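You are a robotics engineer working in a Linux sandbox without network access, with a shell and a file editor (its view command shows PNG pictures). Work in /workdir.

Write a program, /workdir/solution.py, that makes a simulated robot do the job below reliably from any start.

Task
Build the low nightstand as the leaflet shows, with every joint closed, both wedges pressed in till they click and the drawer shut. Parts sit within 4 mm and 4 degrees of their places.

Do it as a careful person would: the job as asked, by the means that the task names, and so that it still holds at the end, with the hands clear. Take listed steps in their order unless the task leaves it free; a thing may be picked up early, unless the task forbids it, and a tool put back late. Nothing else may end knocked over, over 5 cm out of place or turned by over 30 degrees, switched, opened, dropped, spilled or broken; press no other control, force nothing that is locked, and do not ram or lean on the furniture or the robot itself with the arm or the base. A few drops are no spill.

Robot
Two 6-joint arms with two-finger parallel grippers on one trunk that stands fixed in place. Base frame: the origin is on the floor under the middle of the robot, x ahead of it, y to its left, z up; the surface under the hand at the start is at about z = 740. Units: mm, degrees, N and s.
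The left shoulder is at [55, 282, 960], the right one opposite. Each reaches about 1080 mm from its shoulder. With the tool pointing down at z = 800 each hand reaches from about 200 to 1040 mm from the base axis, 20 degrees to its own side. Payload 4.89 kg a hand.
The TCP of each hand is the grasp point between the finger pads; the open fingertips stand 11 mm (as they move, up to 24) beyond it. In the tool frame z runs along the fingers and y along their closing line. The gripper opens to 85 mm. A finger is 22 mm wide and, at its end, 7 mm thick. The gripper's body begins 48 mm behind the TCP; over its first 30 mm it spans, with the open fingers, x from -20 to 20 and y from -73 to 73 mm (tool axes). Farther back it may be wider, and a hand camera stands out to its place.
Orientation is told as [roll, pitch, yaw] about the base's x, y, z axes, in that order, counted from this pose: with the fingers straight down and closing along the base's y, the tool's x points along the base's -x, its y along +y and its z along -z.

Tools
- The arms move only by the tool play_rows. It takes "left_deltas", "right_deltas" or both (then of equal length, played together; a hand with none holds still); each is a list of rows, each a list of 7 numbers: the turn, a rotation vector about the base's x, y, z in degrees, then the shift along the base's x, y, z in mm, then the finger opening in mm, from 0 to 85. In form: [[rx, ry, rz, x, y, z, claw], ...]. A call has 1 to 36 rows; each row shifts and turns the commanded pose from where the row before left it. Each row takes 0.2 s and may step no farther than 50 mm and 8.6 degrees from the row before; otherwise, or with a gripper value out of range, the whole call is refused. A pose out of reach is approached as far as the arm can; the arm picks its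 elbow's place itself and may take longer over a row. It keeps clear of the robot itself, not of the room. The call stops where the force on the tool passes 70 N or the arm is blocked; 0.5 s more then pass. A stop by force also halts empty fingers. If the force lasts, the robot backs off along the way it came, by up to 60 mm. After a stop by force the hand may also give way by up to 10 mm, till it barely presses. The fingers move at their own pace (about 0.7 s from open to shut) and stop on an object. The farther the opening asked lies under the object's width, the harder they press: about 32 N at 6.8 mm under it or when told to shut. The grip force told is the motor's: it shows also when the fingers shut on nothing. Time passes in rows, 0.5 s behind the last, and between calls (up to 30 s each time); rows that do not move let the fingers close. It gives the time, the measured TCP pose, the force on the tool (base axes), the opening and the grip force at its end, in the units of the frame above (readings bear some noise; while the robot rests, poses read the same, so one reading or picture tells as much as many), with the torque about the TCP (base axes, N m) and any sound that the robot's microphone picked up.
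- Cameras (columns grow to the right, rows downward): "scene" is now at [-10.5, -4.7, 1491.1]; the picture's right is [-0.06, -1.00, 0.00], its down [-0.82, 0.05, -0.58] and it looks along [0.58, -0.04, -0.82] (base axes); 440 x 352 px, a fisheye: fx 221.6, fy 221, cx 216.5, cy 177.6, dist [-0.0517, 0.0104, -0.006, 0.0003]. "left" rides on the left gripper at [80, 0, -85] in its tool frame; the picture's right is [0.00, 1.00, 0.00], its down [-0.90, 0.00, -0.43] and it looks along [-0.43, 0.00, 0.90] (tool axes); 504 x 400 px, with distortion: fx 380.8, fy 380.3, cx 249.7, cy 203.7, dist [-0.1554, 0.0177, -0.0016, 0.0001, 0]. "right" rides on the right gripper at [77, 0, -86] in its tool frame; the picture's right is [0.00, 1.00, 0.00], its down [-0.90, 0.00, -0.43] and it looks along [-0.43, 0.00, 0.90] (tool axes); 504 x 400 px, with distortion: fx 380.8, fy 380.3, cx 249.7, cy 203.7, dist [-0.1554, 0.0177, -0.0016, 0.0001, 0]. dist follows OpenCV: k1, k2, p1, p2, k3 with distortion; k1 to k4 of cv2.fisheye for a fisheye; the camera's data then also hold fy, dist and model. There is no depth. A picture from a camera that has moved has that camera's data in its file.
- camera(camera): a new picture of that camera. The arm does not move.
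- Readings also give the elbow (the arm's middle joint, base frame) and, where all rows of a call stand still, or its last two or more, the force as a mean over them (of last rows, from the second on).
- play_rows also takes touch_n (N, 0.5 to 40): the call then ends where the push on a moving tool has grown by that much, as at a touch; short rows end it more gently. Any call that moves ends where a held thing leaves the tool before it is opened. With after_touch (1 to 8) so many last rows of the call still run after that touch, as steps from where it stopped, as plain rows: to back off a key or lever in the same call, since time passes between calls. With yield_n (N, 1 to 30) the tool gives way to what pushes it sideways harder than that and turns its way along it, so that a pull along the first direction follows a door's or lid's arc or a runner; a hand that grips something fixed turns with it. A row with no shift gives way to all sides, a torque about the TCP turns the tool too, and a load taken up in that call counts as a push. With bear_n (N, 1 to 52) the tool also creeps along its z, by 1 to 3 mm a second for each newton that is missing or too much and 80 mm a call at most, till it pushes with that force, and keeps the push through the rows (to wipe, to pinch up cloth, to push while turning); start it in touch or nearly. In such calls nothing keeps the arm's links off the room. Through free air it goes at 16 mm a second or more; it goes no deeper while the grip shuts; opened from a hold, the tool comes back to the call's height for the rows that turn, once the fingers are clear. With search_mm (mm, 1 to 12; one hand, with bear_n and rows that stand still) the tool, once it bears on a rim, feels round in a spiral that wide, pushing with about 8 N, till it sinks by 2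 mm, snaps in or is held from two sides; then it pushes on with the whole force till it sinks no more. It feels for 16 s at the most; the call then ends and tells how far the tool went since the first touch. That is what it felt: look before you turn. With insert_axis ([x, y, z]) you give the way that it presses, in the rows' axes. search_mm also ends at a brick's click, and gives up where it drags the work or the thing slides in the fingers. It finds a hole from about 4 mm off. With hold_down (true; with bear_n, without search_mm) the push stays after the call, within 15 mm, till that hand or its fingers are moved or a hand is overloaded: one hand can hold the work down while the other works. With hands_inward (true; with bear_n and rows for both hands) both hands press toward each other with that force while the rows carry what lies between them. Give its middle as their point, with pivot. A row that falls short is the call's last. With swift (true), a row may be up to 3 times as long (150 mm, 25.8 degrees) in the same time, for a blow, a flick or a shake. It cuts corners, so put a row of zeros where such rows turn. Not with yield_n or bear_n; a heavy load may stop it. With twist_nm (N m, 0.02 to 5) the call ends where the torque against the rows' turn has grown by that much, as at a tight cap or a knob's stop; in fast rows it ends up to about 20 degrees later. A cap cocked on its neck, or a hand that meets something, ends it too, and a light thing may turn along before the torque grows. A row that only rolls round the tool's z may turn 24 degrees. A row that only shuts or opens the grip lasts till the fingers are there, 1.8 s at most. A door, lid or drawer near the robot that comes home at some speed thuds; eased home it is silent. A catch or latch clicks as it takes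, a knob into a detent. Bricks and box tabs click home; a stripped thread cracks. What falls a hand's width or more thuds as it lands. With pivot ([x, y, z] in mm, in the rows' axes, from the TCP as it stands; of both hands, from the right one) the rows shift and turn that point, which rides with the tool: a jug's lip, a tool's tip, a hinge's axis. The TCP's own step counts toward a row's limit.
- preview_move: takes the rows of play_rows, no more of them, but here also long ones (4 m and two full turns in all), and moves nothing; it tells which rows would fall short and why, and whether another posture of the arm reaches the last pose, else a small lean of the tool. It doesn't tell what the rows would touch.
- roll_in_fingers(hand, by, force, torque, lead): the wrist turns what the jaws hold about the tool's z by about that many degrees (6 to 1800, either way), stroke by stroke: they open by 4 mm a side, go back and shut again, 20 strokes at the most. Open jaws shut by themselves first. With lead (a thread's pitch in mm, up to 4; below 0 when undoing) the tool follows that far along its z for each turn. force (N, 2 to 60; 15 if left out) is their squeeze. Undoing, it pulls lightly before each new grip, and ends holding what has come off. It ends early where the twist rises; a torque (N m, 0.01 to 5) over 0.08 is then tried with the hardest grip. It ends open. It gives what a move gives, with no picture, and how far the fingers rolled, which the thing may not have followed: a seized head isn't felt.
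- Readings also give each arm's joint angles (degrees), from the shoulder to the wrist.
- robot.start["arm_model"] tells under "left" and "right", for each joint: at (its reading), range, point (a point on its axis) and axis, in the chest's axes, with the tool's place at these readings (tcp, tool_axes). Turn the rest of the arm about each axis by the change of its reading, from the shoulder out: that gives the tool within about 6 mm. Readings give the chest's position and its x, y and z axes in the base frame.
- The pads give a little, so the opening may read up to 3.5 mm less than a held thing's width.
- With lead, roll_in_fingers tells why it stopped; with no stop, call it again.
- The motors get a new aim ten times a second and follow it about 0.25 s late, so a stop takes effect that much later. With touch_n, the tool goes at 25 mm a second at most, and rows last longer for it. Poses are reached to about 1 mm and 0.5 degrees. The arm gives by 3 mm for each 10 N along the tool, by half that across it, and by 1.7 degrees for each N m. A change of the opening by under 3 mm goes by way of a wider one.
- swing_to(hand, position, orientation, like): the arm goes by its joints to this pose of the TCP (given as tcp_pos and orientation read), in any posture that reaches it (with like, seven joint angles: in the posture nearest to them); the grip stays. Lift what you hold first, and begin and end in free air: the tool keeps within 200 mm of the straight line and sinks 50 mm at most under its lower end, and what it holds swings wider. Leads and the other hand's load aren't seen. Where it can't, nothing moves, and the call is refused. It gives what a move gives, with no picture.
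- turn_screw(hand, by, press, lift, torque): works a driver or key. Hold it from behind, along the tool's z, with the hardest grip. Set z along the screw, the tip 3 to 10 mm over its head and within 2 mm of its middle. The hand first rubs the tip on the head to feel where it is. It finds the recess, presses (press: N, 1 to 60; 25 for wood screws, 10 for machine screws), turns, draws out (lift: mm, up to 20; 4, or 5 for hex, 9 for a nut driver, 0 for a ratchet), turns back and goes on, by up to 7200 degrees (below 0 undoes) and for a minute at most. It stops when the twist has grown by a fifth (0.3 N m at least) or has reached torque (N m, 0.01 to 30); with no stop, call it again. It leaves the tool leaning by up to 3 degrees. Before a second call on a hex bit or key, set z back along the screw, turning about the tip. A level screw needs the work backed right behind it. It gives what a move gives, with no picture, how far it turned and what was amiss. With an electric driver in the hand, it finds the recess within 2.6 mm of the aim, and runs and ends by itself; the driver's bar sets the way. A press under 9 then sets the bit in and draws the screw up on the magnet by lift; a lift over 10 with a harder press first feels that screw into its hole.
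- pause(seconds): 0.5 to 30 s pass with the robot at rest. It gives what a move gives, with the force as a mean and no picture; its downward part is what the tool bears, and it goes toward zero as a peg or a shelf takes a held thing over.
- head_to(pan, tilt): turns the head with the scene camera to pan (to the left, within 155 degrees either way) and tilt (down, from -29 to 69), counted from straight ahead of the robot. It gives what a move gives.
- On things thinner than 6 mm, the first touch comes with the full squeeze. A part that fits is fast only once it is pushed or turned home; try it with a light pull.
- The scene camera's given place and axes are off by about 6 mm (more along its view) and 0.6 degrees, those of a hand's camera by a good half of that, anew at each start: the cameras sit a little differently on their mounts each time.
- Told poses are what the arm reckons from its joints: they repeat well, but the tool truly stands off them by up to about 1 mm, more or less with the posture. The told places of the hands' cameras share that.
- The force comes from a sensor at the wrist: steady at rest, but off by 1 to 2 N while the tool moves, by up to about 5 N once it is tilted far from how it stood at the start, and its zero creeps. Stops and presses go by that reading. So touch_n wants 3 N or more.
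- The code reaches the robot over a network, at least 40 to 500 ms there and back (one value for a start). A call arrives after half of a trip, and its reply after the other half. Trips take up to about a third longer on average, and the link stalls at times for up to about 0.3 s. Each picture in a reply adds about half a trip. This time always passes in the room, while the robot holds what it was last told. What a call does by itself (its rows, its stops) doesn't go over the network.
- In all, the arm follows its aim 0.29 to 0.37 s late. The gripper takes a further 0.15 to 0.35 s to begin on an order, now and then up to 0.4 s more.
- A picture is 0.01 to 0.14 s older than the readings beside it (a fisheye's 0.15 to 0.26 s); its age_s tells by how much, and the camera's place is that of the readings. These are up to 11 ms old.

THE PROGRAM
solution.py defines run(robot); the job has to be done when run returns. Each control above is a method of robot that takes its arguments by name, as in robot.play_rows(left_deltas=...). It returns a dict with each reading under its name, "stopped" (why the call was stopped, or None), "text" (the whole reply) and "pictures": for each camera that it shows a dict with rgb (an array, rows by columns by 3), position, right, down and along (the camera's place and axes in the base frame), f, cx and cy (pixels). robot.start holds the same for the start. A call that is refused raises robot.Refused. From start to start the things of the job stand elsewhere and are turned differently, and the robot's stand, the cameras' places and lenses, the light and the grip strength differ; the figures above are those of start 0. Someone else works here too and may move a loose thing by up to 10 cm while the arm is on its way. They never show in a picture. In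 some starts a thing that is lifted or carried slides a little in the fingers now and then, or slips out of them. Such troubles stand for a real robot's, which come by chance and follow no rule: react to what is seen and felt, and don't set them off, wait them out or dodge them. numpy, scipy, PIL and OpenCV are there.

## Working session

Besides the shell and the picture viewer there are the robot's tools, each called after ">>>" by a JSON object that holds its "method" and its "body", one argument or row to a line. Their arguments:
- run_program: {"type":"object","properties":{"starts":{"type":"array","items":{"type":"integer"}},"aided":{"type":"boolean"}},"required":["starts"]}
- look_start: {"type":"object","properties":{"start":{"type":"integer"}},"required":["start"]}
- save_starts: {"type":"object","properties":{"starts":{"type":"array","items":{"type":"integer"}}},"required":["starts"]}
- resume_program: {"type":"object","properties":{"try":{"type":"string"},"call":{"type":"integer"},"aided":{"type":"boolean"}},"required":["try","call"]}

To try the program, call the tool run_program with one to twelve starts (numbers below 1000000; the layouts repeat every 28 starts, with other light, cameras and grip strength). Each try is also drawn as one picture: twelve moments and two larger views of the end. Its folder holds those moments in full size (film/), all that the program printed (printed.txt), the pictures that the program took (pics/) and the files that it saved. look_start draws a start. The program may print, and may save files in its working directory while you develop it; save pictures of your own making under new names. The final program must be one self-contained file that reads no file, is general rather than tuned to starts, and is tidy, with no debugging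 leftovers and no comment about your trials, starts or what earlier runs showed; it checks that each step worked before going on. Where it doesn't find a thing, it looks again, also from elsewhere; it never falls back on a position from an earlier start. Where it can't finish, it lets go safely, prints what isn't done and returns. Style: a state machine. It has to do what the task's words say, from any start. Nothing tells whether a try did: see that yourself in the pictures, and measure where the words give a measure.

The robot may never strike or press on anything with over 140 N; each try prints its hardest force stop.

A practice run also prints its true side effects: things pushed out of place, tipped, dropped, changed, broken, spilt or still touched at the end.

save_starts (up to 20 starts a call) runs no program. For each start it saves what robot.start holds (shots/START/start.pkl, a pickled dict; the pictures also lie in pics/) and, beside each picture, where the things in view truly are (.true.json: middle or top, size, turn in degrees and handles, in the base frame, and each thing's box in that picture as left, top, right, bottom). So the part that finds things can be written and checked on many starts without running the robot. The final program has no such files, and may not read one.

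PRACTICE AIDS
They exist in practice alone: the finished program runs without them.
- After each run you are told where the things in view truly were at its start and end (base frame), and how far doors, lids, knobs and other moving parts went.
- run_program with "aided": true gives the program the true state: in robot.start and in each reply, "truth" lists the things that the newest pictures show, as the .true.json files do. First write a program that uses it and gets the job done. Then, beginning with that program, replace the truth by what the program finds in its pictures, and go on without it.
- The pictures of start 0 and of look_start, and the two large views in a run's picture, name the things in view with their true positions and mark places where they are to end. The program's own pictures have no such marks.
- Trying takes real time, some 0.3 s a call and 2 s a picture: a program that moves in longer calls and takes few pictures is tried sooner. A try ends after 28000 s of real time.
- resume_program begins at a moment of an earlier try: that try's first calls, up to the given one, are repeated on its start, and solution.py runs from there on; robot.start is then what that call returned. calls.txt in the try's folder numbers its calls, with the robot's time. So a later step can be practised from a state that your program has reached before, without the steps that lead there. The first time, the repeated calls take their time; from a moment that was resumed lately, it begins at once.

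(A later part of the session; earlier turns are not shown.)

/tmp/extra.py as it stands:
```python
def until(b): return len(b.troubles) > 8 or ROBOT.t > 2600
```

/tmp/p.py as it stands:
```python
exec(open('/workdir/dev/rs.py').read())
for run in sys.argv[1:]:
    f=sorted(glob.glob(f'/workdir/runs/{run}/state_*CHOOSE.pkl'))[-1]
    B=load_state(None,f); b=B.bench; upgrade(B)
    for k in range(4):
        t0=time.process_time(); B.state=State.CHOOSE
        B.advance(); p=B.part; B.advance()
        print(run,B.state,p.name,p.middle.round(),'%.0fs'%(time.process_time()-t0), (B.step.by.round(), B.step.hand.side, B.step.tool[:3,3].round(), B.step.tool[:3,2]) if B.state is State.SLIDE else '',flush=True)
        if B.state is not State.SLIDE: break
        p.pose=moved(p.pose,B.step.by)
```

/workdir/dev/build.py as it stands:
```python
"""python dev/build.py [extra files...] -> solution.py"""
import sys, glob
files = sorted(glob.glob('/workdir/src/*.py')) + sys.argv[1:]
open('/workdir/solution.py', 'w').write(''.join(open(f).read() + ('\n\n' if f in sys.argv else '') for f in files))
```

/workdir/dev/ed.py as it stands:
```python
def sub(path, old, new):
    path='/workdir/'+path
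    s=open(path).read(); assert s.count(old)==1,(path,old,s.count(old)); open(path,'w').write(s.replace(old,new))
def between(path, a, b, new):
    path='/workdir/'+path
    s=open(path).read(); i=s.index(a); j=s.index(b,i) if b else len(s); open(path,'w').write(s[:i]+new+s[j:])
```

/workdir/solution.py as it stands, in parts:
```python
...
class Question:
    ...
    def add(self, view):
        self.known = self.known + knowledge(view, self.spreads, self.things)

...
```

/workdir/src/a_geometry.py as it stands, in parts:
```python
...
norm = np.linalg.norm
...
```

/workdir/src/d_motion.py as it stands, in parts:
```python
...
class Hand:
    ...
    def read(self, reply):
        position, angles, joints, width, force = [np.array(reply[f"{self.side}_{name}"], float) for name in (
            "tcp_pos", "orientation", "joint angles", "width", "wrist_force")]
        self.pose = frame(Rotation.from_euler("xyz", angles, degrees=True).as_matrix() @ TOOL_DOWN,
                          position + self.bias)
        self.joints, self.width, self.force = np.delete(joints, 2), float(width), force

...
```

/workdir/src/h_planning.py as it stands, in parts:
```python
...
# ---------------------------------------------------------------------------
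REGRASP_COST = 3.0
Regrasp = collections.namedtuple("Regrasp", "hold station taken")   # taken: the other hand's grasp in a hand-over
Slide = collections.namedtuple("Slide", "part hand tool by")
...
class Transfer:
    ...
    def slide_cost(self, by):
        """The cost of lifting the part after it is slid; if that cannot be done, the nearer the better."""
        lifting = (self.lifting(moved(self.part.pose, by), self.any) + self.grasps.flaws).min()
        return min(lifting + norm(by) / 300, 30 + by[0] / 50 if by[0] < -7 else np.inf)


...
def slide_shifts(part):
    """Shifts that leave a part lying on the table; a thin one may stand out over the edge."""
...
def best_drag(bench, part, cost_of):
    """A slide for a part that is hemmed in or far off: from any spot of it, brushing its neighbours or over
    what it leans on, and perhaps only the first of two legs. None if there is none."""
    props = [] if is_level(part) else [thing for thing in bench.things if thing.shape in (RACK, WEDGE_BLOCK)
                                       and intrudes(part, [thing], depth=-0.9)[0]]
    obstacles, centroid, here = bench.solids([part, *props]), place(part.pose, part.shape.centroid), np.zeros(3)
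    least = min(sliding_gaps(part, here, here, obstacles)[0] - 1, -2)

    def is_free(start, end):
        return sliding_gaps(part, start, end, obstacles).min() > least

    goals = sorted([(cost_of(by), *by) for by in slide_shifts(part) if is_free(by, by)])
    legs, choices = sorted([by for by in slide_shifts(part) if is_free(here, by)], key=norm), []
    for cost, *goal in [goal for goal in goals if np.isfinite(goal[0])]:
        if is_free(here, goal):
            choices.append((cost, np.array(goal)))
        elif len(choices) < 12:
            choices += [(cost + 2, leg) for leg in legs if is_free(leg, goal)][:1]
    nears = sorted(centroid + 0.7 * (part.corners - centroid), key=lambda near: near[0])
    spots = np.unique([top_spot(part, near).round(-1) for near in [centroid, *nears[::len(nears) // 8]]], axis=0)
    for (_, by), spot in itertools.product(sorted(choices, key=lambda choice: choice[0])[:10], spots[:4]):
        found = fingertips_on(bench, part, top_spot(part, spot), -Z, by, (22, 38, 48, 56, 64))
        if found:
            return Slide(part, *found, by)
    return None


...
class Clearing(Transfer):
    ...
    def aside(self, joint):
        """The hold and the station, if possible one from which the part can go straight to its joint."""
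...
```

```bash
cd /workdir; python - <<'E'
exec(open('dev/ed.py').read())
between('src/h_planning.py','''    goals = sorted([(cost_of(by)''','''    nears = sorted(''','''    goals = sorted([(cost_of(by), *by) for by in slide_shifts(part) if norm(by) < 80 or is_free(by, by)])
    legs, choices = sorted([by for by in slide_shifts(part) if is_free(here, by)], key=norm), []
    for cost, *goal in [goal for goal in goals if np.isfinite(goal[0])]:
        if is_free(here, goal):
            choices.append((cost, np.array(goal)))
        elif len(choices) < 12 and is_free(goal, goal):
            choices += [(cost + 2, leg) for leg in legs if is_free(leg, goal)][:1]
        elif cost < UNLIFTED / 2 and norm(goal) < 80:
            choices.append((cost + UNLIFTED, np.array(goal)))
''')
sub('src/h_planning.py','''    """A slide for a part that is hemmed in or far off: from any spot of it, brushing its neighbours or over
    what it leans on, and perhaps only the first of two legs. None if there is none."""''','''    """A slide for a part that is hemmed in or far off: from any spot of it, over what it leans on, as the first
    of two legs, or at the last so that a neighbour turns it aside. None if there is none."""''')
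sub('src/h_planning.py','30 + by[0] / 50 if by[0] < -7','UNLIFTED + by[0] / 50 if by[0] < -7')
sub('src/h_planning.py','REGRASP_COST = 3.0\n','REGRASP_COST, UNLIFTED = 3.0, 30.0   # the costs of a regrasp, and of a slide after which a part cannot be lifted yet\n')
E
python /tmp/p.py 039_start7; sed -n 1,94p src/a_geometry.py; cat src/a_kinematics.py src/d_motion.py src/e_bench.py
```

```text
039_start7 State.SLIDE post [1000.  -86.  755.] 7s (array([-26.,  15.,   0.]), 'right', array([922.,   6., 804.]), array([ 0.34,  0.15, -0.93]))
039_start7 State.SLIDE post [974. -71. 755.] 9s (array([-75.,   0.,   0.]), 'right', array([898.,  16., 804.]), array([ 0.22,  0.3 , -0.93]))
039_start7 State.PICK_UP post [899. -71. 755.] 1s 
import collections
import contextlib
import copy
import enum
import functools
import itertools
import re

import cv2
import numpy as np
from scipy.optimize import least_squares
from scipy.sparse.csgraph import dijkstra
from scipy.spatial import ConvexHull
from scipy.spatial.transform import Rotation

# ---------------------------------------------------------------------------
# Frames (4 x 4 matrices; mm and degrees)
# ---------------------------------------------------------------------------
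X, Y, Z = np.eye(3)
TOOL_DOWN = np.diag([-1.0, 1.0, -1.0])
inv = np.linalg.inv
norm = np.linalg.norm


def frame(rotation=None, origin=(0, 0, 0)):
    out = np.eye(4)
    if rotation is not None:
        out[:3, :3] = rotation
    out[:3, 3] = origin
    return out


def shift(x=0.0, y=0.0, z=0.0):
    return frame(None, (x, y, z))


def turn(vector):
    return Rotation.from_rotvec(np.array(vector, float), degrees=True).as_matrix()


def spin(axis, degrees):
    return frame(turn(np.asarray(axis) * degrees))


def turn_vector(rotation):
    return Rotation.from_matrix(rotation).as_rotvec(degrees=True)


def small_move(six):
    """The frame, or frames, for a shift and a turn vector."""
    out = np.zeros(six.shape[:-1] + (4, 4))
    out[..., :3, :3], out[..., :3, 3], out[..., 3, 3] = turn(six[..., 3:]), six[..., :3], 1
    return out


def moved(pose, by):
    """The pose shifted along the axes that it is given in."""
    return frame(pose[:3, :3], pose[:3, 3] + by)


def place(pose, points):
    return np.asarray(points, float) @ pose[:3, :3].T + pose[:3, 3]


def unit(vector):
    return np.asarray(vector, float) / norm(vector)


def wrap(degrees):
    return (degrees + 180.0) % 360.0 - 180.0


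def heading(pose):
    return np.degrees(np.arctan2(pose[1, 0], pose[0, 0]))


def gap(a, b):
    """Distance and angle between two poses."""
    return norm(a[:3, 3] - b[:3, 3]), norm(turn_vector(a[:3, :3] @ b[:3, :3].T))


def blend(a, b, share):
    rotation = turn(share * turn_vector(b[:3, :3] @ a[:3, :3].T)) @ a[:3, :3]
    return frame(rotation, a[:3, 3] + share * (b[:3, 3] - a[:3, 3]))


def tool_at(origin, lean=0.0, yaw=0.0, roll=0.0):
    """A tool that points down, is leant forward, then yawed, and is rolled about its own z."""
    return frame(turn(Z * yaw) @ turn(-Y * lean) @ TOOL_DOWN @ turn(Z * roll), origin)


def tool_along(origin, pointing, camera_side):
    """A tool with its fingers along one direction and its camera toward another."""
    z = unit(pointing)


# ---------------------------------------------------------------------------
# The robot's body
# ---------------------------------------------------------------------------
UPPER_ARM, FOREARM, WRIST_OFFSET, WRIST_LINK, TOOL_LENGTH = 425.0, 392.2, 134.0, 100.0, 242.0
JOINT_LOW = np.array([-60.0, -40, 0, -60, 16, -173])
JOINT_HIGH = np.array([100.0, 100, 150, 265, 164, 173])
PAD_LENGTH, PAD_WIDTH = 37.5, 22.0
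CAMERA_SHAPE = Shape([(66, 102, -20, 20, -118, -80), (38, 66, -10, 10, -128, -100)])


def tip_reach(opening):
    """How far the fingertips stand beyond the TCP."""
    return float(np.interp(opening, [0, 15, 34, 50, 60, 70, 85], [24.3, 24.1, 22.8, 20.6, 18.6, 16, 11]))


@functools.lru_cache(None)
def hand_shape(opening, slack=0.0):
    """The fingers and the gripper's body in the tool frame, grown by the slack."""
    w, tip, s = opening / 2, tip_reach(opening), slack
    finger = [(-11 - s, 11 + s, w - s, w + 7 + s, tip - 38, tip + s),
              (-11 - s, 11 + s, w + 7, w + 14 + s, tip - 38, tip - 6 + s),
              (-15 - s, 15 + s, w + 2 - s, w + 22 + s, tip - 50, tip - 29 + s),
              (-20 - s, 20 + s, w + 2 - s, w + 31.5 + s, tip - 66, tip - 43 + s)]
    body = [(-20 - s, 20 + s, -60 - 0.35 * w - s, 60 + 0.35 * w + s, -95, tip - 66 + s),
            (-38, 38, -38, 38, -135, -95), (-58, -35, -20, 20, -118, -76)]
    return Shape(finger + mirrored(finger) + body)


class Arm:
    """Kinematics of one arm with its elbow up; joint angles come six to a row."""

    def __init__(self, side):
        self.mirror = np.array([1.0, 1.0 if side == "right" else -1.0, 1.0])
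        self.shoulder = np.array([60.0, -420.0, 960.0])

    def _mirrored(self, poses):
        signs = np.append(self.mirror, 1)
        return poses * signs[:, None] * signs

    def _chain(self, joints):
        q = np.radians(joints).T[..., None]
        out, side = np.cos(q[0]) * X + np.sin(q[0]) * Y, np.cos(q[0]) * Y - np.sin(q[0]) * X
        elbow = self.shoulder + UPPER_ARM * (np.sin(q[1]) * out + np.cos(q[1]) * Z)
        wrist = elbow + FOREARM * (np.sin(q[1] + q[2]) * out + np.cos(q[1] + q[2]) * Z)
        pitch = q[1] + q[2] - q[3]
        link = np.cos(pitch) * out - np.sin(pitch) * Z
        z = np.cos(q[4]) * side - np.sin(q[4]) * (np.sin(pitch) * out + np.cos(pitch) * Z)
        x = -np.cos(q[5]) * link - np.sin(q[5]) * np.cross(z, link)
        return side, elbow, wrist, link, wrist + WRIST_OFFSET * side + WRIST_LINK * link, x, z

    def tools(self, joints):
        centre, x, z = self._chain(joints)[-3:]
        poses = np.tile(np.eye(4), (len(joints), 1, 1))
        poses[:, :3] = np.stack([x, np.cross(z, x), z, centre + TOOL_LENGTH * z], -1)
        return self._mirrored(poses)

    def joints(self, tools):
        """Joint angles for the tool poses, and their slack: degrees within the limits, or half the spare reach."""
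        tools = self._mirrored(tools)
        x, z = tools[:, :3, 0], tools[:, :3, 2]
        centre = tools[:, :3, 3] - TOOL_LENGTH * z - self.shoulder
        radius = np.maximum(norm(centre[:, :2], axis=1), WRIST_OFFSET + 1)
        swing = np.arctan2(centre[:, 1], centre[:, 0]) - np.arcsin(WRIST_OFFSET / radius)
        out = np.outer(np.cos(swing), X) + np.outer(np.sin(swing), Y)
        bend = np.arccos(np.clip((z * np.cross(Z, out)).sum(1), -1, 1))
        pitch = np.arctan2(-(z * out).sum(1), -z[:, 2])
        link = np.cos(pitch)[:, None] * out - np.outer(np.sin(pitch), Z)
        wrist = centre - WRIST_LINK * link
        far, high = (wrist * out).sum(1), wrist[:, 2]
        cosine = (far ** 2 + high ** 2 - UPPER_ARM ** 2 - FOREARM ** 2) / (2 * UPPER_ARM * FOREARM)
        elbow = np.arccos(np.clip(cosine, -1, 1))
        lift = np.arctan2(far, high) - np.arctan2(FOREARM * np.sin(elbow), UPPER_ARM + FOREARM * np.cos(elbow))
        roll = np.arctan2(-(x * np.cross(z, link)).sum(1), -(x * link).sum(1))
        joints = np.degrees(np.column_stack([swing, lift, elbow, lift + elbow - pitch, bend, roll]))
        joints[:, 3] = wrap(joints[:, 3] - 100) + 100
        spare_reach = UPPER_ARM + FOREARM - 5 - np.hypot(far, high)
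        return joints, np.minimum(np.minimum(joints - JOINT_LOW, JOINT_HIGH - joints).min(1), spare_reach / 2)

    def wrists(self, joints):
        """The two ends of the wrist: the tip of the forearm, and the root of the hand."""
        _, elbow, wrist, _, centre, _, _ = self._chain(joints)
        return np.stack([wrist + 0.1 * (wrist - elbow), centre], 1) * self.mirror

    def links(self, joints):
        """The upper arm and forearm, and the wrist, as two sets of solids."""
        side, elbow, wrist, link, centre, _, z = self._chain(joints)
        inner = wrist + WRIST_OFFSET * side
        long = [(self.shoulder + 138 * side, elbow + 138 * side, 56), (elbow + 10 * side, elbow + 150 * side, 60),
                (elbow + 4 * side, wrist + 0.1 * (wrist - elbow) + 4 * side, 60)]
        short = [(wrist - 12 * side, inner - 6 * side, 43), (inner - 10 * link, centre + 2 * link, 43),
                 (centre - 20 * z, centre + 110 * z, 42)]
        return [Solids.rods(np.stack([rod[0] for rod in rods], 1) * self.mirror,
                            np.stack([rod[1] for rod in rods], 1) * self.mirror, [rod[2] for rod in rods])
                for rods in (long, short)]


# ---------------------------------------------------------------------------
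# Moving the hands
# ---------------------------------------------------------------------------
JOINT_SWEEP = np.array([16.0, 15, 10, 6, 5, 3])   # mm that the hand or its load moves for a degree
SAFE_GAP = 22.0


class Trouble(Exception):
    """A step did not work out."""


class NoWay(Trouble):
    """A pose cannot be got to; nothing has moved."""


class Slipped(Trouble):
    """What a hand held has left it."""

    def __init__(self, hand):
        super().__init__(f"the {hand.load.name} slipped out of the {hand.side} hand")
        self.thing, hand.load = hand.load, None
        self.thing.pass_to(None)


class Space:
    """The room that one arm has among given solids, with a given opening and perhaps a part in its hand."""

    def __init__(self, arm, obstacles, opening, load=None):
        self.arm, self.obstacles, self.load = arm, obstacles, load
        self.hand = hand_shape(round(opening))

    def clearance(self, joints, cap=SAFE_GAP):
        tools = self.arm.tools(joints)
        long, short = self.arm.links(joints)
        front = [Solids.of(self.hand, tools), Solids.of(CAMERA_SHAPE, tools)]
        gaps = []
        if self.load:
            front.append(Solids.of(self.load.shape, tools @ self.load.local))
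            gaps.append(front[-1].clearance(short, cap))
        gaps.append(Solids.joined(front).clearance(long, cap))
        gaps.append(Solids.joined([long, short, *front]).clearance(self.obstacles, cap))
        return np.min(gaps, 0)

    def tool_clearance(self, tools, cap=SAFE_GAP):
        """The clearance at tool poses; far below 0 where they are out of reach."""
        joints, slack = self.arm.joints(np.asarray(tools))
        out = np.full(len(joints), -99.0)
        if (slack > 0).any():
            out[slack > 0] = self.clearance(joints[slack > 0], cap)
        return out

    def burdens(self, joints):
        """How far the load's middle is outside the part of the table that would catch it (mm),
        and what share of the pads' hold its weight takes up."""
        if not self.load:
            return np.zeros((len(joints), 2))
        poses = self.arm.tools(joints) @ self.load.local
        middles = (poses @ np.append(self.load.shape.centroid, 1))[:, :2]
        return np.column_stack([np.maximum(TABLE.low[:2] + 80 - middles, middles - TABLE.high[:2] + 80).max(1).clip(0),
                                np.abs(poses[:, 2, :3] @ self.twist).clip(0.45)])

    def twist(self):
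        return grasps_of(self.load.shape).with_held(self.load).twists[-1]

    def _waypoints(self, start, goal, spread, random):
        """Joint angles a straight step away from the ends, and near and above the direct ways between them."""
        shares = random.uniform(-0.15, 1.15, (350, 1)).clip(0, 1)
        scatter = random.normal(0, 0.6, (350, 6)) * spread * random.uniform(0.1, 1, (350, 1))
        rises = random.uniform(0, 2 * spread, 350)
        nodes = start + shares * (goal - start) + scatter / JOINT_SWEEP
        nodes[:, 1] -= rises / 14
        ends = self.arm.tools(np.array([start, goal]))
        rounds = random.choice([-360, 360], 200) * (abs(goal[5] - start[5]) > 180)
        tools = [moved(blend(*ends, share), by[:3] + rise * Z) for (share,), by, rise in zip(shares[:200], scatter, rises)]
        tools = [frame(turn(Z * share * around) @ tool[:3, :3], tool[:3, 3]) for tool, (share,), around in zip(tools, shares, rounds)]
        nodes = random.permutation(np.vstack([nodes, self.arm.joints(np.array(tools))[0]]))
        retreats = [moved(end, length * unit(way + random.normal(0, spread / 600, 3))) for end in ends
                    for way in (Z, -X, -end[:3, 2], Z - end[:3, 2] - X, Y, -Y) for length in (45, 60 + spread)]
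        nodes = np.vstack([self.arm.joints(np.array(retreats))[0], nodes])
        return nodes[((nodes > JOINT_LOW) & (nodes < JOINT_HIGH)).all(1) & (nodes[:, 2] > 15)]

    def route(self, start, goal):
        """Corners of a free way through joint space, or None: the shortest way through a random roadmap.
        As that grows, ways of few long stretches and of many short ones are favoured by turns."""
        ends = np.array([start, goal])
        end_gaps, burdens = self.clearance(ends), self.burdens(ends).max(0) + (25, 0.15)

        def free(joints):
            away = norm((joints[:, None] - ends) * JOINT_SWEEP, axis=2)
            needed = (end_gaps - 1.5 + 0.06 * np.maximum(away - 30, 0)).min(1).clip(None, SAFE_GAP - 2)
            return (self.clearance(joints) >= needed) & (self.burdens(joints) <= burdens).all(1)

        def passable(a, b):
            count = int(norm((b - a) * JOINT_SWEEP) / 16) + 2
            steps = np.linspace(a, b, count)
            return free(steps[2::5]).all() and free(steps).all() if count > 8 else free(steps).all()

        if passable(start, goal):
            return ends
        random, nodes, verdicts = np.random.default_rng(0), ends, {(0, 1): False}
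        for spread, toll, power in ((70, 30, 1.3), (140, 2000, 1), (220, 30, 1.9), (300, 2000, 1), (140, 30, 2.5), (220, 30, 3)):
            fresh = self._waypoints(start, goal, spread, random)
            nodes = np.vstack([nodes, fresh[free(fresh)][:70]])
            lengths = np.triu(norm((nodes[:, None] - nodes) * JOINT_SWEEP, axis=2) + toll, 1) ** power
            for edge, verdict in verdicts.items():
                lengths[edge] *= verdict
            for _ in range(120):
                before = dijkstra(lengths, False, 0, return_predecessors=True)[1]
                if before[1] < 0:
                    break
                way = [1]
                while way[-1]:
                    way.append(before[way[-1]])
                for edge in [tuple(sorted(pair)) for pair in zip(way, way[1:])]:
                    if edge not in verdicts:
                        verdicts[edge] = passable(*nodes[list(edge)])
                        lengths[edge] *= verdicts[edge]
                if all(verdicts[tuple(sorted(pair))] for pair in zip(way, way[1:])):
                    corners = [start]
                    while len(way) > 1:
                        way = way[:next(i for i, at in enumerate(way) if i == len(way) - 2 or passable(corners[-1], nodes[at])) + 1]
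                        corners.append(nodes[way[-1]])
                    return np.array(corners)
        return None


class Hand:
    """One arm with its gripper and camera."""

    def __init__(self, bench, side):
        self.bench, self.side, self.arm, self.load = bench, side, Arm(side), None
        self.bias, self.mount_error, self.sightings = np.zeros(3), np.zeros(6), []
        self.read(bench.robot.start)
        self.opening = min(self.width, 85.0)
        self.lens = View(bench.robot.start["pictures"][side])
        self._agree_with(self.lens)
        self.home = tool_at((500, 380, 1130) if side == "left" else (480, -600, 1130))

    def read(self, reply):
        position, angles, joints, width, force = [np.array(reply[f"{self.side}_{name}"], float) for name in (
            "tcp_pos", "orientation", "joint angles", "width", "wrist_force")]
        self.pose = frame(Rotation.from_euler("xyz", angles, degrees=True).as_matrix() @ TOOL_DOWN,
                          position + self.bias)
        self.joints, self.width, self.force = np.delete(joints, 2), float(width), force

    def _agree_with(self, view):
        """Finds the camera's told place on the hand, and the offset between the told places and the readings."""
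        rotation = self.pose[:3, :3]
        self.sightings.append((np.hstack([np.eye(3), rotation]), view.told[:3, 3] - self.pose[:3, 3] + self.bias,
                               rotation.T @ view.told[:3, :3]))
        slopes, offsets, turns = zip(*self.sightings)
        found = np.linalg.lstsq(np.vstack([*slopes, 0.3 * np.eye(3, 6)]), np.concatenate([*offsets, np.zeros(3)]), None)[0]
        self.bias, self.mount = found[:3], frame(Rotation.from_matrix(turns).mean().as_matrix(), found[3:])
        self.pose = view.told @ inv(self.mount)

    @property
    def other(self):
        return self.bench.left if self.side == "right" else self.bench.right

    def solids(self, joints=None, opening=None):
        """The whole arm as an obstacle, as it stands or at the given joint angles."""
        joints = (self.joints if joints is None else joints)[None]
        tools = self.arm.tools(joints)
        shapes = hand_shape(round(self.width if opening is None else opening)), CAMERA_SHAPE
        body = Solids.joined(self.arm.links(joints) + [Solids.of(shape, tools) for shape in shapes])
        return Solids(body.centres[0], body.axes[0], body.halves[0], body.radii[0])

    def screens(self, tool=None):
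        """The hand, and the arm as it stands, as (shape, pose) things that hide others."""
        screens = [(hand_shape(round(self.width), 2.0), self.pose if tool is None else tool)]
        if tool is None:
            links = Solids.joined(self.arm.links(self.joints[None]))
            screens += [(CAMERA_SHAPE, self.pose)] + [
                (Shape([np.outer(half + radius, (-1, 1))]), frame(axes, centre))
                for centre, axes, half, radius in zip(*[column[0, 2:] for column in links.over(1)])]
        return screens

    def space(self, opening=None, without=()):
        obstacles = Solids.joined([self.bench.solids([self.load, *without]), self.other.solids()])
        return Space(self.arm, obstacles, self.width if opening is None else opening, self.load)

    def play(self, poses, opening=None, **options):
        """Plays a row for each pose; tells why it was stopped, if it was."""
        if opening is not None:
            self.opening = float(np.clip(opening, 0, 85))
        rows = [[*map(float, turn_vector(b[:3, :3] @ a[:3, :3].T)), *map(float, b[:3, 3] - a[:3, 3]), self.opening]
                for a, b in zip([self.pose, *poses], poses)]
        for first in range(0, len(rows), 36):
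            stopped = self.bench.call("play_rows", **{self.side + "_deltas": rows[first:first + 36]}, **options)["stopped"]
            if self.load and self.width < max(self.load.held_width - 3.5, self.load.held_width / 2):
                raise Slipped(self)
            if stopped:
                return stopped
        return None

    def follow(self, corners, step=12.0, opening=None, **options):
        """Straight moves from corner to corner, of so many mm a row."""
        poses = []
        for a, b in zip([self.pose, *corners], corners):
            distance, angle = gap(a, b)
            count = max(1, int(np.ceil(max(distance / step, angle / min(8, step / 3)))))
            poses += [blend(a, b, (i + 1) / count) for i in range(count)]
        return self.play(poses, opening, **options)

    def line(self, target, step=12.0, opening=None, **options):
        return self.follow([target], step, opening, **options)

    def glide(self, target, step=12.0, opening=None, **options):
        """A straight move that is to meet nothing."""
        stopped = self.line(target, step, opening, **options)
        if stopped:
            raise Trouble(f"the {self.side} hand was stopped: {stopped}")

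    def grip(self, opening):
        self.play([self.pose], opening)

    def travel(self, target, opening=None):
        """Goes to a pose by a free way, slowly where things are near."""
        goal, slack = self.arm.joints(target[None])
        if slack[0] < -1.5:
            raise NoWay(f"a pose is out of the {self.side} hand's reach")
        space = self.space(max(self.width, opening or 0))
        corners = space.route(self.arm.joints(self.pose[None])[0][0], goal[0]) if space.clearance(goal)[0] > -2 else None
        if corners is None:
            raise NoWay(f"the {self.side} hand has no free way")
        poses = []
        for a, b in zip(corners, corners[1:]):
            joints = np.linspace(a, b, int(norm((b - a) * JOINT_SWEEP) / 4) + 2)
            tools = self.arm.tools(joints)
            shifts = norm(np.diff(tools[:, :3, 3], axis=0), axis=1)
            turns = norm(turn_vector(tools[1:, :3, :3] @ tools[:-1, :3, :3].swapaxes(1, 2)), axis=1)
            pace = np.interp(space.clearance(joints[1:], 50), [5, 50], [0.3, 1]) * (0.75 if self.load else 1)
            rows = np.append(0, np.cumsum(np.maximum(shifts / 46, turns / 8) / pace))
            count = int(np.ceil(rows[-1])) + 1
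            marks = np.linspace(0, rows[-1], count + 1)[1:]
            if count > 2:
                marks = np.interp(np.arange(1, count + 1), [0, 1, count - 1, count], [0, 0.5, rows[-1] - 0.5, rows[-1]])
            poses += list(self.arm.tools(a + np.interp(marks, rows, np.linspace(0, 1, len(rows)))[:, None] * (b - a)))
        stopped = self.play(poses[:-1] + [target], opening)
        if stopped or gap(self.pose, target)[0] > 8:
            raise Trouble(f"the {self.side} hand did not get where it should: {stopped}")

    def approach(self, target, opening=None):
        """Travels to where a piece of work begins, with the other hand out of the way."""
        self.other.park()
        self.bench.attempt = self, target
        self.travel(target, opening)

    def misgivings(self, tools):
        """Costs for tool poses that are like those from which a piece of work has failed."""
        return sum(3.0 * (norm(tools[:, :3, 3] - failed[:3, 3], axis=1) < 85)
                   * ((tools[:, :3, :3] * failed[:3, :3]).sum((1, 2)) > 2.96)
                   for hand, failed in self.bench.failed if hand is self)

    def park(self):
        if not self.load and gap(self.pose, self.home)[0] > 20:
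            self.travel(self.home)

    def retreat(self):
        """Draws back from whatever the hand may be touching."""
        if not self.load and 2 < self.width and self.opening == 0:
            self.grip(self.width + 12)
        ways = [unit(way) for way in (-self.pose[:3, 2], Z, Z - self.pose[:3, 2], -X)]
        gaps = [self.space().tool_clearance([moved(self.pose, length * way) for length in (0, 10, 25, 45)]) for way in ways]
        best = int(np.argmax([row.sum() for row in gaps]))
        if gaps[best][0] < 15 and gaps[best][-1] > gaps[best][0]:
            self.line(moved(self.pose, 45 * ways[best]), 8, touch_n=25)

    def tool_for(self, pose):
        """The tool pose that brings the load to this pose."""
        return pose @ inv(self.load.local)

    def view_from(self, tool):
        """What the camera would have in view with the tool at this pose."""
        view = self.lens.from_pose(tool @ self.mount @ small_move(self.mount_error))
        view.screens = self.screens(tool) + self.other.screens()
        view.spread = ONLOOKER_SPREAD if self.other.load else VIEW_SPREAD
        return view

    def look(self):
        view = View(self.bench.call("camera", camera=self.side)["pictures"][self.side], self)
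        self._agree_with(view)
        view.screens = self.screens(self.pose) + self.other.screens()
        return view


class Bench:
    """The robot's hands and what is known of the things before them."""

    def __init__(self, robot):
        self.robot = robot
        self.left, self.right = self.hands = Hand(self, "left"), Hand(self, "right")
        self.furniture = [Thing("table", TABLE, np.eye(4)), Thing("backdrop", BACKDROP, np.eye(4))]
        self.things, self.base = [], None
        self.attempt, self.failed = None, []   # (hand, pose) at the start of the latest piece of work, and of failed ones
        self.clicks = 0

    def call(self, control, **arguments):
        try:
            reply = getattr(self.robot, control)(**arguments)
        except self.robot.Refused as refusal:
            raise Trouble(f"{control} was refused: {refusal}") from refusal
        self.clicks += bool(re.search("heard.*(click|snap)", reply["text"]))
        if "left_tcp_pos" in reply:
            for hand in self.hands:
                hand.read(reply)
        return reply

    def solids(self, without=()):
        return Solids.joined([Solids.of(thing.shape, thing.pose)
                              for thing in self.furniture + self.things if thing not in without])

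    def loose(self, shape=None):
        """The parts that are not yet built in."""
        return [thing for thing in self.things if thing.shape not in (BASE, RACK, WEDGE_BLOCK)
                and thing.carrier is not self.base and shape in (None, thing.shape)]
```

```bash
cd /workdir; cat src/j_joints.py; python dev/build.py; awk 'length>130' solution.py | wc -l; awk 'length>120' solution.py | wc -l; python - <<'E'
import ast,re
s=open('/workdir/solution.py').read(); t=ast.parse(s)
names=set()
for n in ast.walk(t):
    if isinstance(n,(ast.FunctionDef,ast.ClassDef)): names.add(n.name)
for n in t.body:
    if isinstance(n,ast.Assign):
        for x in ast.walk(n.targets[0]):
            if isinstance(x,ast.Name): names.add(x.id)
    if isinstance(n,(ast.Import,ast.ImportFrom)):
        for a in n.names: names.add(a.asname or a.name)
for n in ast.walk(t):
    if isinstance(n,ast.Attribute) and isinstance(n.ctx,ast.Store): names.add(n.attr)
print([k for k in sorted(names) if len(re.findall(r'\b'+re.escape(k)+r'\b',s))<2])
E
python -m pyflakes solution.py 2>&1 | head
```

```text
# ---------------------------------------------------------------------------
# The joints, in the base's frame
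# ---------------------------------------------------------------------------
class Joint:
    """The place of one part in the nightstand, and the way of putting it there."""
    shape = None
    turns = [np.eye(4)]   # the turns that leave the part the same
    inward = -Z           # the direction in which it goes home
    way = ()              # shifts from the seat: where the hand lets go, places it passes, where it starts
    entry = ()            # the shift at which the part is about to meet its mates
    tips = ()             # the points of the part that have to find their way in
    play = (1, 1, 4)      # and by how much they may miss it
    lead = 10             # how far from the entry it has surely found its way
    probes = [(1.4 * x, 1.4 * y, 0) for x, y in ((1, 0), (-1, 0), (0, 1), (0, -1), (1, 1), (-1, -1), (1, -1), (-1, 1))]
    pushes = (8, 16)      # the forces with which the hand tries to bring it in
    drop = 2.5            # how far it may be short of its depth when it is let go
    leeway = (3, 3, 8, 2, 2, 2)   # how far from its seat it may then be
    button = ()           # the point at which it is pressed home
    press_force = 20      # and how hard

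    def __init__(self, bench, name, seat, mates=()):
        self.bench, self.name, self.seat, self.mates = bench, name, seat, mates
        self.part, self.presses, self.closed = None, 0, False

    def preference(self, grasps):
        """Costs of grasps that do not suit the joint."""
        return 0.0

    def guides(self):
        """The things that the part goes into, with their leeway."""
        return {mate.part: SEATED for mate in self.mates} or {self.bench.base: SETTLED}

    def aim(self, by=(0, 0, 0)):
        """The seat so shifted, where the mates as last seen put it."""
        nominal = shift(*by) @ self.seat
        tips = place(nominal, self.tips)
        errors = [mate.part.local @ inv(mate.seat) for mate in self.mates if mate.part] or [np.eye(4)]
        if len(errors) == 1:
            middle, found, yaw = tips.mean(0), place(errors[0], tips.mean(0)), heading(errors[0])
        else:
            nearest = [tips[norm(tips[:, :2] - mate.seat[:2, 3], axis=1).argmin()] for mate in self.mates]
            ends = np.array([place(error, tip) for error, tip in zip(errors, nearest)])
            middle, found = np.mean(nearest, 0), ends.mean(0)
            yaw = np.degrees(np.cross(unit(nearest[1] - nearest[0]), unit(ends[1] - ends[0]))[2])
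        return self.bench.base.pose @ shift(*found) @ spin(Z, yaw) @ shift(*-middle) @ nominal

    def passages(self):
        """The ways by which the part can get to its seat, each as poses from the last to the first."""
        return [[self.aim(by) for by in self.way]]

    def costs(self, transfer, among):
        """For each of the part's turns, the costs of making the joint with each hold."""
        among = among + self.preference(transfer.grasps)
        return np.array([np.min([transfer.along(np.array(poses) @ same, among) for poses in self.passages()], 0)
                         + among + transfer.rolling(self.aim() @ same) for same in self.turns])

    def error(self, part, by=(0, 0, 0)):
        """How far the part's tips are from the seat so shifted, in the base's axes."""
        return (place(part.pose, self.tips) - place(self.aim(by), self.tips)) @ self.bench.base.pose[:3, :3]

    def short(self, part, by=(0, 0, 0)):
        """How far the part has yet to go to the seat so shifted."""
        return -(self.error(part, by) @ self.inward).min()

    def in_line(self, part, by):
        """Whether the part is within so many mm of its way in."""
        errors = self.error(part)
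        return (norm(np.cross(errors, self.inward), axis=1).max() < by and gap(part.pose, self.aim())[1] < 1.5 * by
                and self.short(part) < norm(self.entry) + by - 4)

    def question(self, part, spread, scales):
        return Question({part: spread, **self.guides()}, self.bench.things, place(part.pose, self.tips),
                        self.bench.base.pose[:3, :3].T / np.array(scales)[:, None])

    def measure(self, hand):
        """Finds how the held part stands to its mates, with the other hand's camera too if need be."""
        part, views = hand.load, check_hold(hand)
        question = self.question(part, HELD, self.play)
        for view in views:
            question.add(view)
        views += look_into(question, [hand.other], 0.7, 2)
        confirm(views, part, HELD, enough=WELL_SHOWN)
        confirm_all(views, question.spreads)
        tools = [hand.tool_for(self.aim(by)) for by in np.linspace(self.entry, self.way[0] - self.drop * self.inward, 8)]
        if Space(hand.arm, self.bench.solids([part]), part.clamped).tool_clearance(tools).min() < 0:
            raise NoWay(f"the {part.name} has shifted too far in the {hand.side} hand")
        beside = Space(hand.arm, hand.other.solids(), 85, part)
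        if beside.tool_clearance(tools + [tools[-1] @ shift(z=-BACK_OFF)]).min() < SAFE_GAP:
            hand.other.park()

    def align(self, hand, by):
        """Brings the held part to the seat so shifted, to within the arm's finest steps; tells whether the way was free."""
        aim = self.aim(by)
        if hand.line(hand.tool_for(aim), 5, touch_n=8):
            return False
        for _ in range(4):
            pose = hand.load.pose
            askew = np.abs(turn_vector(aim[:3, :3] @ pose[:3, :3].T)).max() > 0.36
            off = (place(aim, self.tips) - place(pose, self.tips)).mean(0)
            if not askew and np.abs(off).max() < 0.62:
                break
            hand.glide(hand.tool_for(aim if askew else moved(pose, off * (np.abs(off) > 0.5))), 5)
        return True

    def make(self, hand):
        """Puts the held part in and lets go of it."""
        part = hand.load
        hand.approach(hand.tool_for(self.aim(self.way[-1])))
        outset = hand.pose
        for _ in range(3):
            self.measure(hand)
            if self.enter(hand, part) and self.insert(hand, part):
                self.receive(part)
                let_go(hand, self.bench.base)
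                return
            hand.glide(moved(hand.pose, min(self.short(part, self.entry), 0) * self.bench.base.pose[:3, :3] @ self.inward), 6)
            hand.glide(outset, 6)
        raise Trouble(f"the {self.name} does not go in")

    def enter(self, hand, part):
        """Tries gently whether the part enters where it should, or else a little beside that."""
        if not self.align(hand, self.entry):
            return False
        start, axes = hand.pose, self.bench.base.pose[:3, :3]
        for probe in ((0, 0, 0), *self.probes):
            if any(probe):
                hand.play([moved(hand.pose, -3 * axes @ self.inward), moved(start, axes @ (probe + self.inward))])
            self.advance(hand, self.lead + self.short(part, self.entry), 1.3, 4)
            if self.short(part, self.entry) < 2.5 - self.lead:
                return True
        return False

    def receive(self, part):
        self.part, self.presses = part, 0

    def advance(self, hand, length, step, force):
        """Moves the hand inward till it has gone so far or pushes so hard."""
        return hand.line(moved(hand.pose, length * self.bench.base.pose[:3, :3] @ self.inward), step, touch_n=force)

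    def insert(self, hand, part):
        """Moves the part in till it bears, and tells whether it is then as deep as it should be."""
        for push in self.pushes:
            if self.short(part, self.way[0]) > 1.5:
                self.advance(hand, self.short(part, self.way[0]) + 1 + push / 3, 4, push)
        return self.short(part, self.way[0]) < self.drop

    def inspect(self):
        """Finds how the part that was put in sits."""
        part, hand = self.part, min(self.bench.hands, key=lambda hand: gap(hand.pose, self.part.pose)[0])
        left_at = self.error(part).mean(0) @ self.inward
        part.pose = self.aim(self.inward * left_at * (self.inward[2] == 0))
        question, views = self.question(part, self.leeway, (2, 2, 2) - np.abs(self.inward)), [hand.look()]
        question.add(views[0])
        views += look_into(question, self.bench.hands, 0.7, 2)
        confirm(views, part, self.leeway, [self.aim(-depth * self.inward) for depth in np.arange(0, norm(self.entry), 14)])
        confirm_all(views, question.spreads)

    def is_home(self):
        return self.short(self.part) < 2

    def press(self):
        """Presses the part home with the fingertips."""
        part, inward = self.part, self.bench.base.pose[:3, :3] @ self.inward
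        self.presses += 1
        found = fingertips_on(self.bench, part, place(part.pose, self.button), inward, self.short(part) * inward)
        if not found:
            raise Trouble(f"no hand can press the {self.name} home")
        hand, tool = found
        hand.glide(come_before(hand, part, inv(part.pose) @ tool, 0, ASKEW), 10, touch_n=12)
        start = hand.pose
        self.push_home(hand, self.short(part) + 20)
        part.pose = moved(part.pose, inward * np.clip((hand.pose - start)[:3, 3] @ inward - 8, 0, self.short(part)))
        hand.glide(moved(hand.pose, -20 * inward), 10)
        hand.glide(hand.pose @ shift(z=-BACK_OFF), 15, touch_n=12)

    def push_home(self, hand, length):
        self.advance(hand, length + self.press_force / 3, 4, self.press_force)


class PostJoint(Joint):
    shape, way, entry, tips = POST, [(0, 0, 0), (0, 0, 48)], (0, 0, 38), [(0, 0, -34)]
    drop, button = 14, (0, 0, 298)

    def preference(self, grasps):
        heights, upward = grasps.poses[:, 2, 3], grasps.poses[:, 2, 2]
        return np.where((heights < 140) & (upward < 0.05), np.maximum(heights - 80, 0) / 60, np.inf)


class BoardJoint(Joint):
    shape, tips = BOARD, [(0, -122, 0), (0, 122, 0)]
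    turns = [np.eye(4), spin(Z, 180), shift(z=90) @ spin(X, 180), shift(z=90) @ spin(Y, 180)]
    play, pushes, drop, button = (1.2, 1.2, 4), (8, 12), 10, (0, 0, 90)
    leeway, leans, dip = (0.6, 0.1, 8, 1, 0.3, 0.2), (38, -38), 5.4
    threading = [(2.5, 45, 3), (2.5, 32, 3), (-2.5, 32, 3), (-2.5, 26, 0), (0, 24, 0), (0, 7, 0), (0, -4, 0)]

    def __init__(self, bench, name, seat, mates):
        super().__init__(bench, name, seat, mates)
        self.depth = mates[0].seat[2, 3] + POST.solids[0, 2, 1] - seat[2, 3]
        self.way, self.entry = [(0, 0, 4), (0, 0, self.depth / 2), (0, 0, self.depth + 38)], (0, 0, self.depth + 32)

    def leaning(self, lean, dip, aside=0, rise=0, tilt=0):
        """The board as it leans on one rim of the grooves and dips into them, or so far aside and above that and tilted."""
        side = np.sign(lean)
        return (self.aim((0, aside, self.depth - 1 + rise)) @ spin(X, tilt)
                @ shift(x=4.4 * side) @ spin(Y, lean) @ shift(-4 * side, 0, -dip))

    def threaded(self, lean):
        """The leaning board's poses on its way down between the posts' tenons, one end ahead of the other."""
        return [self.leaning(lean, self.dip, *stage) for stage in self.threading]

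    def passages(self):
        *inside, above = super().passages()[0]
        return [[*inside, *self.threaded(lean)[::-3], above] for lean in self.leans]

    def enter(self, hand, part):
        """Leans the board, so that its lower edge is a wedge that the grooves centre, and stands it up in them."""
        hand.other.park()
        space = Space(hand.arm, self.bench.solids([part]), part.clamped)

        def ease(lean):
            joints, slack = hand.arm.joints(hand.tool_for(np.array([part.pose, *self.threaded(lean)])))
            return min(slack.min() + 1, space.clearance(joints, 12).min(), 100 - np.ptp(joints, axis=0).max())

        lean = max(self.leans, key=ease)
        if ease(lean) < -1:
            raise NoWay(f"the {hand.side} hand cannot lean the {part.name}")
        _, *between, last = map(hand.tool_for, self.threaded(lean))
        turning = [hand.tool_for(self.leaning(share * lean, self.dip, *self.threading[0])) for share in np.linspace(0.1, 1, 10)]
        if hand.follow(turning, 15, touch_n=8) or hand.follow(between, 4, touch_n=8):
            return False
        hand.line(last, 1.3, touch_n=4)
        high = (part.pose - self.leaning(lean, self.dip))[2, 3]
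        if high > 6:
            return False
        rising = [self.leaning(share * lean, np.interp(share, (0, 0.3, 1), (12, 5, self.dip)), 0, high)
                  @ shift(x=np.sign(lean) * np.interp(share, (0, 0.25, 0.8, 1), (0, 2.5, 2.5, 0)))
                  for share in np.linspace(0.95, 0.001, 20)]
        return not hand.follow([hand.tool_for(pose) for pose in rising], 8, touch_n=14)


class ArmJoint(Joint):
    way, entry, tips = [(0, 0, 0), (0, 0, 34), (-12, 0, 40)], (0, 0, 32), [(0, 0, 0)]
    button = (-24, 0, 28)

    def __init__(self, bench, name, shape, post):
        super().__init__(bench, name, shift(*post.seat[:3, 3] + POST.solids[0, 2, 1] * Z), [post])
        self.shape = shape


class WedgeJoint(Joint):
    shape, turns = WEDGE, [np.eye(4), spin(Z, 180)]
    way, entry, tips = [(0, 0, 4), (0, 0, 30)], (0, 0, 18.5), [(0, 0, 0)]
    pushes, drop, button, press_force = (6,), 7, (0, 0, 34), 40

    def make(self, hand):
        self.clicks_before = self.bench.clicks
        super().make(hand)

    def guides(self):
        arm = self.mates[0]
        return {arm.part: SEATED, arm.mates[0].part: SEATED}

    def is_home(self):
        """It has clicked, or it is at its depth and gives no further."""
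        return self.bench.clicks > self.clicks_before or self.presses > 1 and self.short(self.part) < 1.2


class PanelJoint(Joint):
    shape, tips = PANEL, [(0, -122.5, 0), (0, 122.5, 0)]
    turns = [np.eye(4), spin(Z, 180), shift(z=14) @ spin(X, 180), shift(z=14) @ spin(Y, 180)]
    way, entry = [(0, 0, 0), (0, 0, 45)], (0, 0, 32)
    play, pushes, drop, button = (2.5, 1.5, 4), (5,), 6, (0, 0, 14)
    probes = [(0, 2, 0), (0, -2, 0), (3, 0, 0), (-3, 0, 0)]


class DrawerJoint(Joint):
    shape, tips, inward = DRAWER, [(195, -112.8, 0), (195, 112.8, 0)], X
    way, entry = [(-30, 0, 0), (-130, 0, 4), (-220, 0, 5)], (-203, 0, 5)
    play, pushes, drop, button = (5, 2, 3), (10,), 10, (-18, 0, 35)
    leeway, lead, probes = (8, 3, 3, 2, 2, 2), 20, [(0, 0, 3), (0, 2, 0), (0, -2, 0), (0, 0, -3)]

    def insert(self, hand, part):
        if not super().insert(hand, part):
            return False
        hand.line(moved(hand.pose, -9 * Z), 2, touch_n=4)
        return True

    def push_home(self, hand, length):
        self.advance(hand, max(length - 20, 1), 4, 12)
        self.advance(hand, 22, 1.3, 7)


def leaflet(bench):
    """The joints in the order in which they are to be made."""
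    posts = [PostJoint(bench, "right post", shift(110, -133, 38)),
             PostJoint(bench, "left post", shift(110, 133, 38) @ spin(Z, 180))]
    boards = [BoardJoint(bench, f"{name} back board", shift(110, 0, 38 + 90 * level), posts)
              for level, name in enumerate(("lowest", "middle", "top"))]
    arms = [ArmJoint(bench, "left side arm", LEFT_ARM, posts[1]), ArmJoint(bench, "right side arm", RIGHT_ARM, posts[0])]
    wedges = [WedgeJoint(bench, f"{side} wedge", shift(z=13.6) @ arm.seat, [arm]) for side, arm in zip(("left", "right"), arms)]
    return [*posts, *boards, *arms, *wedges, PanelJoint(bench, "top panel", shift(11.5, 0, 308), arms),
            DrawerJoint(bench, "drawer", shift(-106, 0, 235), arms)]
7
48
['__str__', 'check', 'choose', 'recover', 'run']
python3.13: No module named pyflakes
```

```bash
cd /workdir; cat dev/build.py dev/mk.sh; head -30 solution.py; awk 'length>124{print FILENAME":"FNR": "$0}' src/*.py; grep -B22 -A3 "cannot lean" runs/039_start2/log.txt | cut -c1-190 | grep -E "^##|^!!|FIT|STEP|doubt"; grep -B95 "does not go in" runs/039_start8/log.txt | grep -E "^##|^!!|FIT|ALL|STEP|doubt|align" | cut -c1-170
```

```text
"""python dev/build.py [extra files...] -> solution.py"""
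import sys, glob
files = sorted(glob.glob('/workdir/src/*.py')) + sys.argv[1:]
open('/workdir/solution.py', 'w').write(''.join(open(f).read() + ('\n\n' if f in sys.argv else '') for f in files))
#!/bin/bash
# mk.sh [run-prefix call] [extra python]: dev build, optionally resuming from the last state at that call
cd /workdir; : > /tmp/extra.py
if [ -n "$1" ] && [ "$1" != - ]; then f=$(ls -tr /workdir/runs/$1*/state_$(printf %04d $2)_${4:-}*.pkl | tail -1); echo "RESUME = '$f'" >> /tmp/extra.py; echo $f; fi
[ -n "$3" ] && echo "$3" >> /tmp/extra.py
python dev/build.py dev/hook.py dev/main.py /tmp/extra.py && python -m py_compile solution.py
import collections
import contextlib
import copy
import enum
import functools
import itertools
import re

import cv2
import numpy as np
from scipy.optimize import least_squares
from scipy.sparse.csgraph import dijkstra
from scipy.spatial import ConvexHull
from scipy.spatial.transform import Rotation

# ---------------------------------------------------------------------------
# Frames (4 x 4 matrices; mm and degrees)
# ---------------------------------------------------------------------------
X, Y, Z = np.eye(3)
TOOL_DOWN = np.diag([-1.0, 1.0, -1.0])
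inv = np.linalg.inv
norm = np.linalg.norm


def frame(rotation=None, origin=(0, 0, 0)):
    out = np.eye(4)
    if rotation is not None:
        out[:3, :3] = rotation
    out[:3, 3] = origin
    return out
src/b_parts.py:22:              [(-70, 70, y - 4.5, y + 4.5, 6, 27) for y in (-75, -25, 25)] + [(-70, 70, PANEL_SLOT - 7.5, PANEL_SLOT + 7.5, 6, 27)])
src/c_vision.py:207:     return normal[:-6, :-6] - normal[:-6, -6:] @ np.linalg.solve(normal[-6:, -6:] + np.diag(view.spread ** -2), normal[-6:, :-6])
src/c_vision.py:331:         return Fit(count * (share - 0.5) - thing.strayed(before) / 25, thing.pose, [view.own_error for view in views], count, share)
src/d_motion.py:78:         tools = [frame(turn(Z * share * around) @ tool[:3, :3], tool[:3, 3]) for tool, (share,), around in zip(tools, shares, rounds)]
src/d_motion.py:104:         for spread, toll, power in ((70, 30, 1.3), (140, 2000, 1), (220, 30, 1.9), (300, 2000, 1), (140, 30, 2.5), (220, 30, 3)):
src/d_motion.py:124:                         way = way[:next(i for i, at in enumerate(way) if i == len(way) - 2 or passable(corners[-1], nodes[at])) + 1]
src/f_finding.py:54:     choices = [(hand, tool) for hand in hands if not hand.load for tool in vantages(hand, question.points.mean(0), distances)]
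src/f_finding.py:97:             refit([view.settled() for view in views], thing, spreads[thing], bench.things, [thing.pose @ inv(thing.local) @ before[thing]])
src/f_finding.py:117:     grid = np.array([(middle[0] + x * reach, middle[1] + y * reach, TABLE_Z) for x in (-0.7, 0, 0.7) for y in (-0.7, 0, 0.7)])
src/f_finding.py:210:     return any(recognise(views, thing, others, zone, ways_to_lie(thing, others, zone), ALL_YAWS, FAIRLY_SHOWN) for zone in zones)
src/f_finding.py:272:     shown = np.array([looked_up(view, cv2.dilate(cv2.blur(walnut_map(view), (3, 3)), np.ones((3, 3))), grid) for view in views])
src/f_finding.py:334:     return thing.shape is not WEDGE and recognise(views, thing, others, zone, [(pose[:3, :3], lowest)], SOME_YAWS, FAIRLY_SHOWN)
src/h_planning.py:47:         rolls = [[hand.arm.joints(end @ self.grasps.poses)[0][:, 5] for hand in self.bench.hands] for end in (self.part.pose, pose)]
src/h_planning.py:74:         rests = np.array([shape.lying(rotation, np.zeros(3)) for rotation, steadiness in shape.rests if steadiness > (9 if shape is WEDGE else 14)])
src/h_planning.py:84:         rotations = (turn(np.outer(random.uniform(0, 90, count), Z)) @ turn(np.outer(random.choice([0, 0, 30, 45], count), Y))
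src/h_planning.py:214:             row[live] += np.where((gaps < 3) | (slack < 3), np.inf, ((12 - gaps) / 6 + (25 - slack).clip(0) / 8) / len(stages))
src/h_planning.py:237:     return [by for by in shifts if (centroid + by)[0] > brink - 1 and TABLE.low[1] + 65 < (centroid + by)[1] < TABLE.high[1] - 65]
src/h_planning.py:324:     fixed = Solids.joined([Solids.of(thing.shape, thing.pose) for thing in bench.things if thing.shape in (RACK, WEDGE_BLOCK)])
src/h_planning.py:327:         return np.array([shift(x, y, TABLE_Z) @ spin(Z, angle) for x, y, angle in [ends[0], *inner.reshape(-1, 3), ends[1]]])
src/h_planning.py:334:         return np.concatenate([torques * np.sqrt(lengths) / 1500, lengths / 30, (22 - gaps) / 4, np.clip(overhangs, 0, None) / 3])
src/i_handling.py:57:     gaps = Solids.of(part.shape, np.array([moved(part.pose, rise * Z) for rise in rises])).clearance(hand.bench.solids([part]), 4)
src/j_joints.py:118:             hand.glide(moved(hand.pose, min(self.short(part, self.entry), 0) * self.bench.base.pose[:3, :3] @ self.inward), 6)
src/j_joints.py:230:         turning = [hand.tool_for(self.leaning(share * lean, self.dip, *self.threading[0])) for share in np.linspace(0.1, 1, 10)]
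src/j_joints.py:302:     wedges = [WedgeJoint(bench, f"{side} wedge", shift(z=13.6) @ arm.seat, [arm]) for side, arm in zip(("left", "right"), arms)]
src/z_machine.py:6: State = enum.Enum("State", "SURVEY CHOOSE PLAN SLIDE PICK_UP SET_DOWN HAND_OVER JOIN CHECK PRESS TOW RECOVER FIND LEAVE END")
   FIT back board 1 n=84 share=0.90 moved [ 0.1  0.1 -0.8  0.  -0.9 -0.5] mine-true [-4.5, -1.2, -7.3] tilt 8
   doubt 6.14 -> 1.15 with 2 views, 0.6s
   FIT back board 3 n=286 share=0.83 moved [-3.2  0.2  0.4 -0.3 10.4 -0.3] mine-true [-0.2, -1.8, -0.7] tilt 8
   FIT post 3 n=457 share=0.71 moved [ 4.1  6.3 -1.3 -0.1  1.1  0.9] mine-true [-0.6, 4.1, 0.4] tilt 0
   FIT post 3 n=454 share=0.84 moved [-2.7  4.2  0.4 -0.2  0.4  0.3] mine-true [-1.0, 1.5, 0.5] tilt 0
   FIT post 3 n=492 share=0.79 moved [ 2.8  0.  -0.1  0.  -1.  -0.1] mine-true [-1.1, 0.6, 0.5] tilt 0
!! TROUBLE 244 JOIN the right hand cannot lean the back board
## 245 FIND lowest back board t=709
   STEP HAND_OVER hand 1 w 8.0 cover 0.36 [ -1. -29. 101.] [-0.01 -0.12 -0.99] station [930. -59. 908.] 1875 6.1s
   doubt 6.56 -> 1.95 with 1 views, 0.2s
   FIT post 2 n=187 share=0.86 moved [ 0.4  0.   0.4 -0.  -0.2 -0. ] mine-true [2.5, -0.1, 0.6] tilt 0
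   ALL post 2 n=187 share=0.86 moved [ 0.1  0.   0.  -0.  -0.1 -0. ] mine-true [2.5, -0.1, 0.5] tilt 0
   ALL base 2 n=212 share=0.89 moved [-0.1  1.2  0.  -0.   0.   0. ] mine-true [1.0, 1.1, 0.0] tilt 0
   FIT post 1 n=107 share=0.99 moved [-0.4  0.  -0.2 -0.   0.3 -0.1] mine-true [2.2, -0.0, 0.8] tilt 0
   doubt 6.56 -> 1.96 with 1 views, 0.1s
   FIT post 2 n=187 share=0.88 moved [ 0.5 -0.2  0.2 -0.1 -0.2 -0. ] mine-true [1.9, -0.0, -0.2] tilt 0
   ALL post 2 n=187 share=0.88 moved [ 0.1 -0.1  0.1 -0.1 -0.1 -0. ] mine-true [1.8, -0.1, -0.4] tilt 0
   ALL base 2 n=210 share=0.90 moved [-0.1  0.3  0.  -0.   0.  -0. ] mine-true [0.9, 1.4, 0.0] tilt 0
      align [[-0.61, 0.29, -0.56]]
   FIT post 1 n=107 share=0.99 moved [-0.5  0.2 -0.3  0.1  0.1 -0. ] mine-true [2.4, 0.3, 1.0] tilt 0
   doubt 6.56 -> 1.95 with 1 views, 0.2s
   FIT post 2 n=188 share=0.88 moved [-0.5 -0.   0.2  0.  -0.1  0. ] mine-true [3.2, -1.8, -0.1] tilt 0
   ALL post 2 n=188 share=0.87 moved [ 0.3  0.   0.2  0.  -0.1  0. ] mine-true [3.2, -1.7, -0.4] tilt 0
   ALL base 2 n=207 share=0.91 moved [ 0.5 -0.5  0.  -0.   0.  -0. ] mine-true [1.4, 0.9, 0.0] tilt 0
      align [[0.92, -0.77, -0.55]]
      align [[-0.3, 0.01, 0.75]]
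      align [[-0.21, 0.05, -0.25]]
!! TROUBLE 234 JOIN the left post does not go in
```

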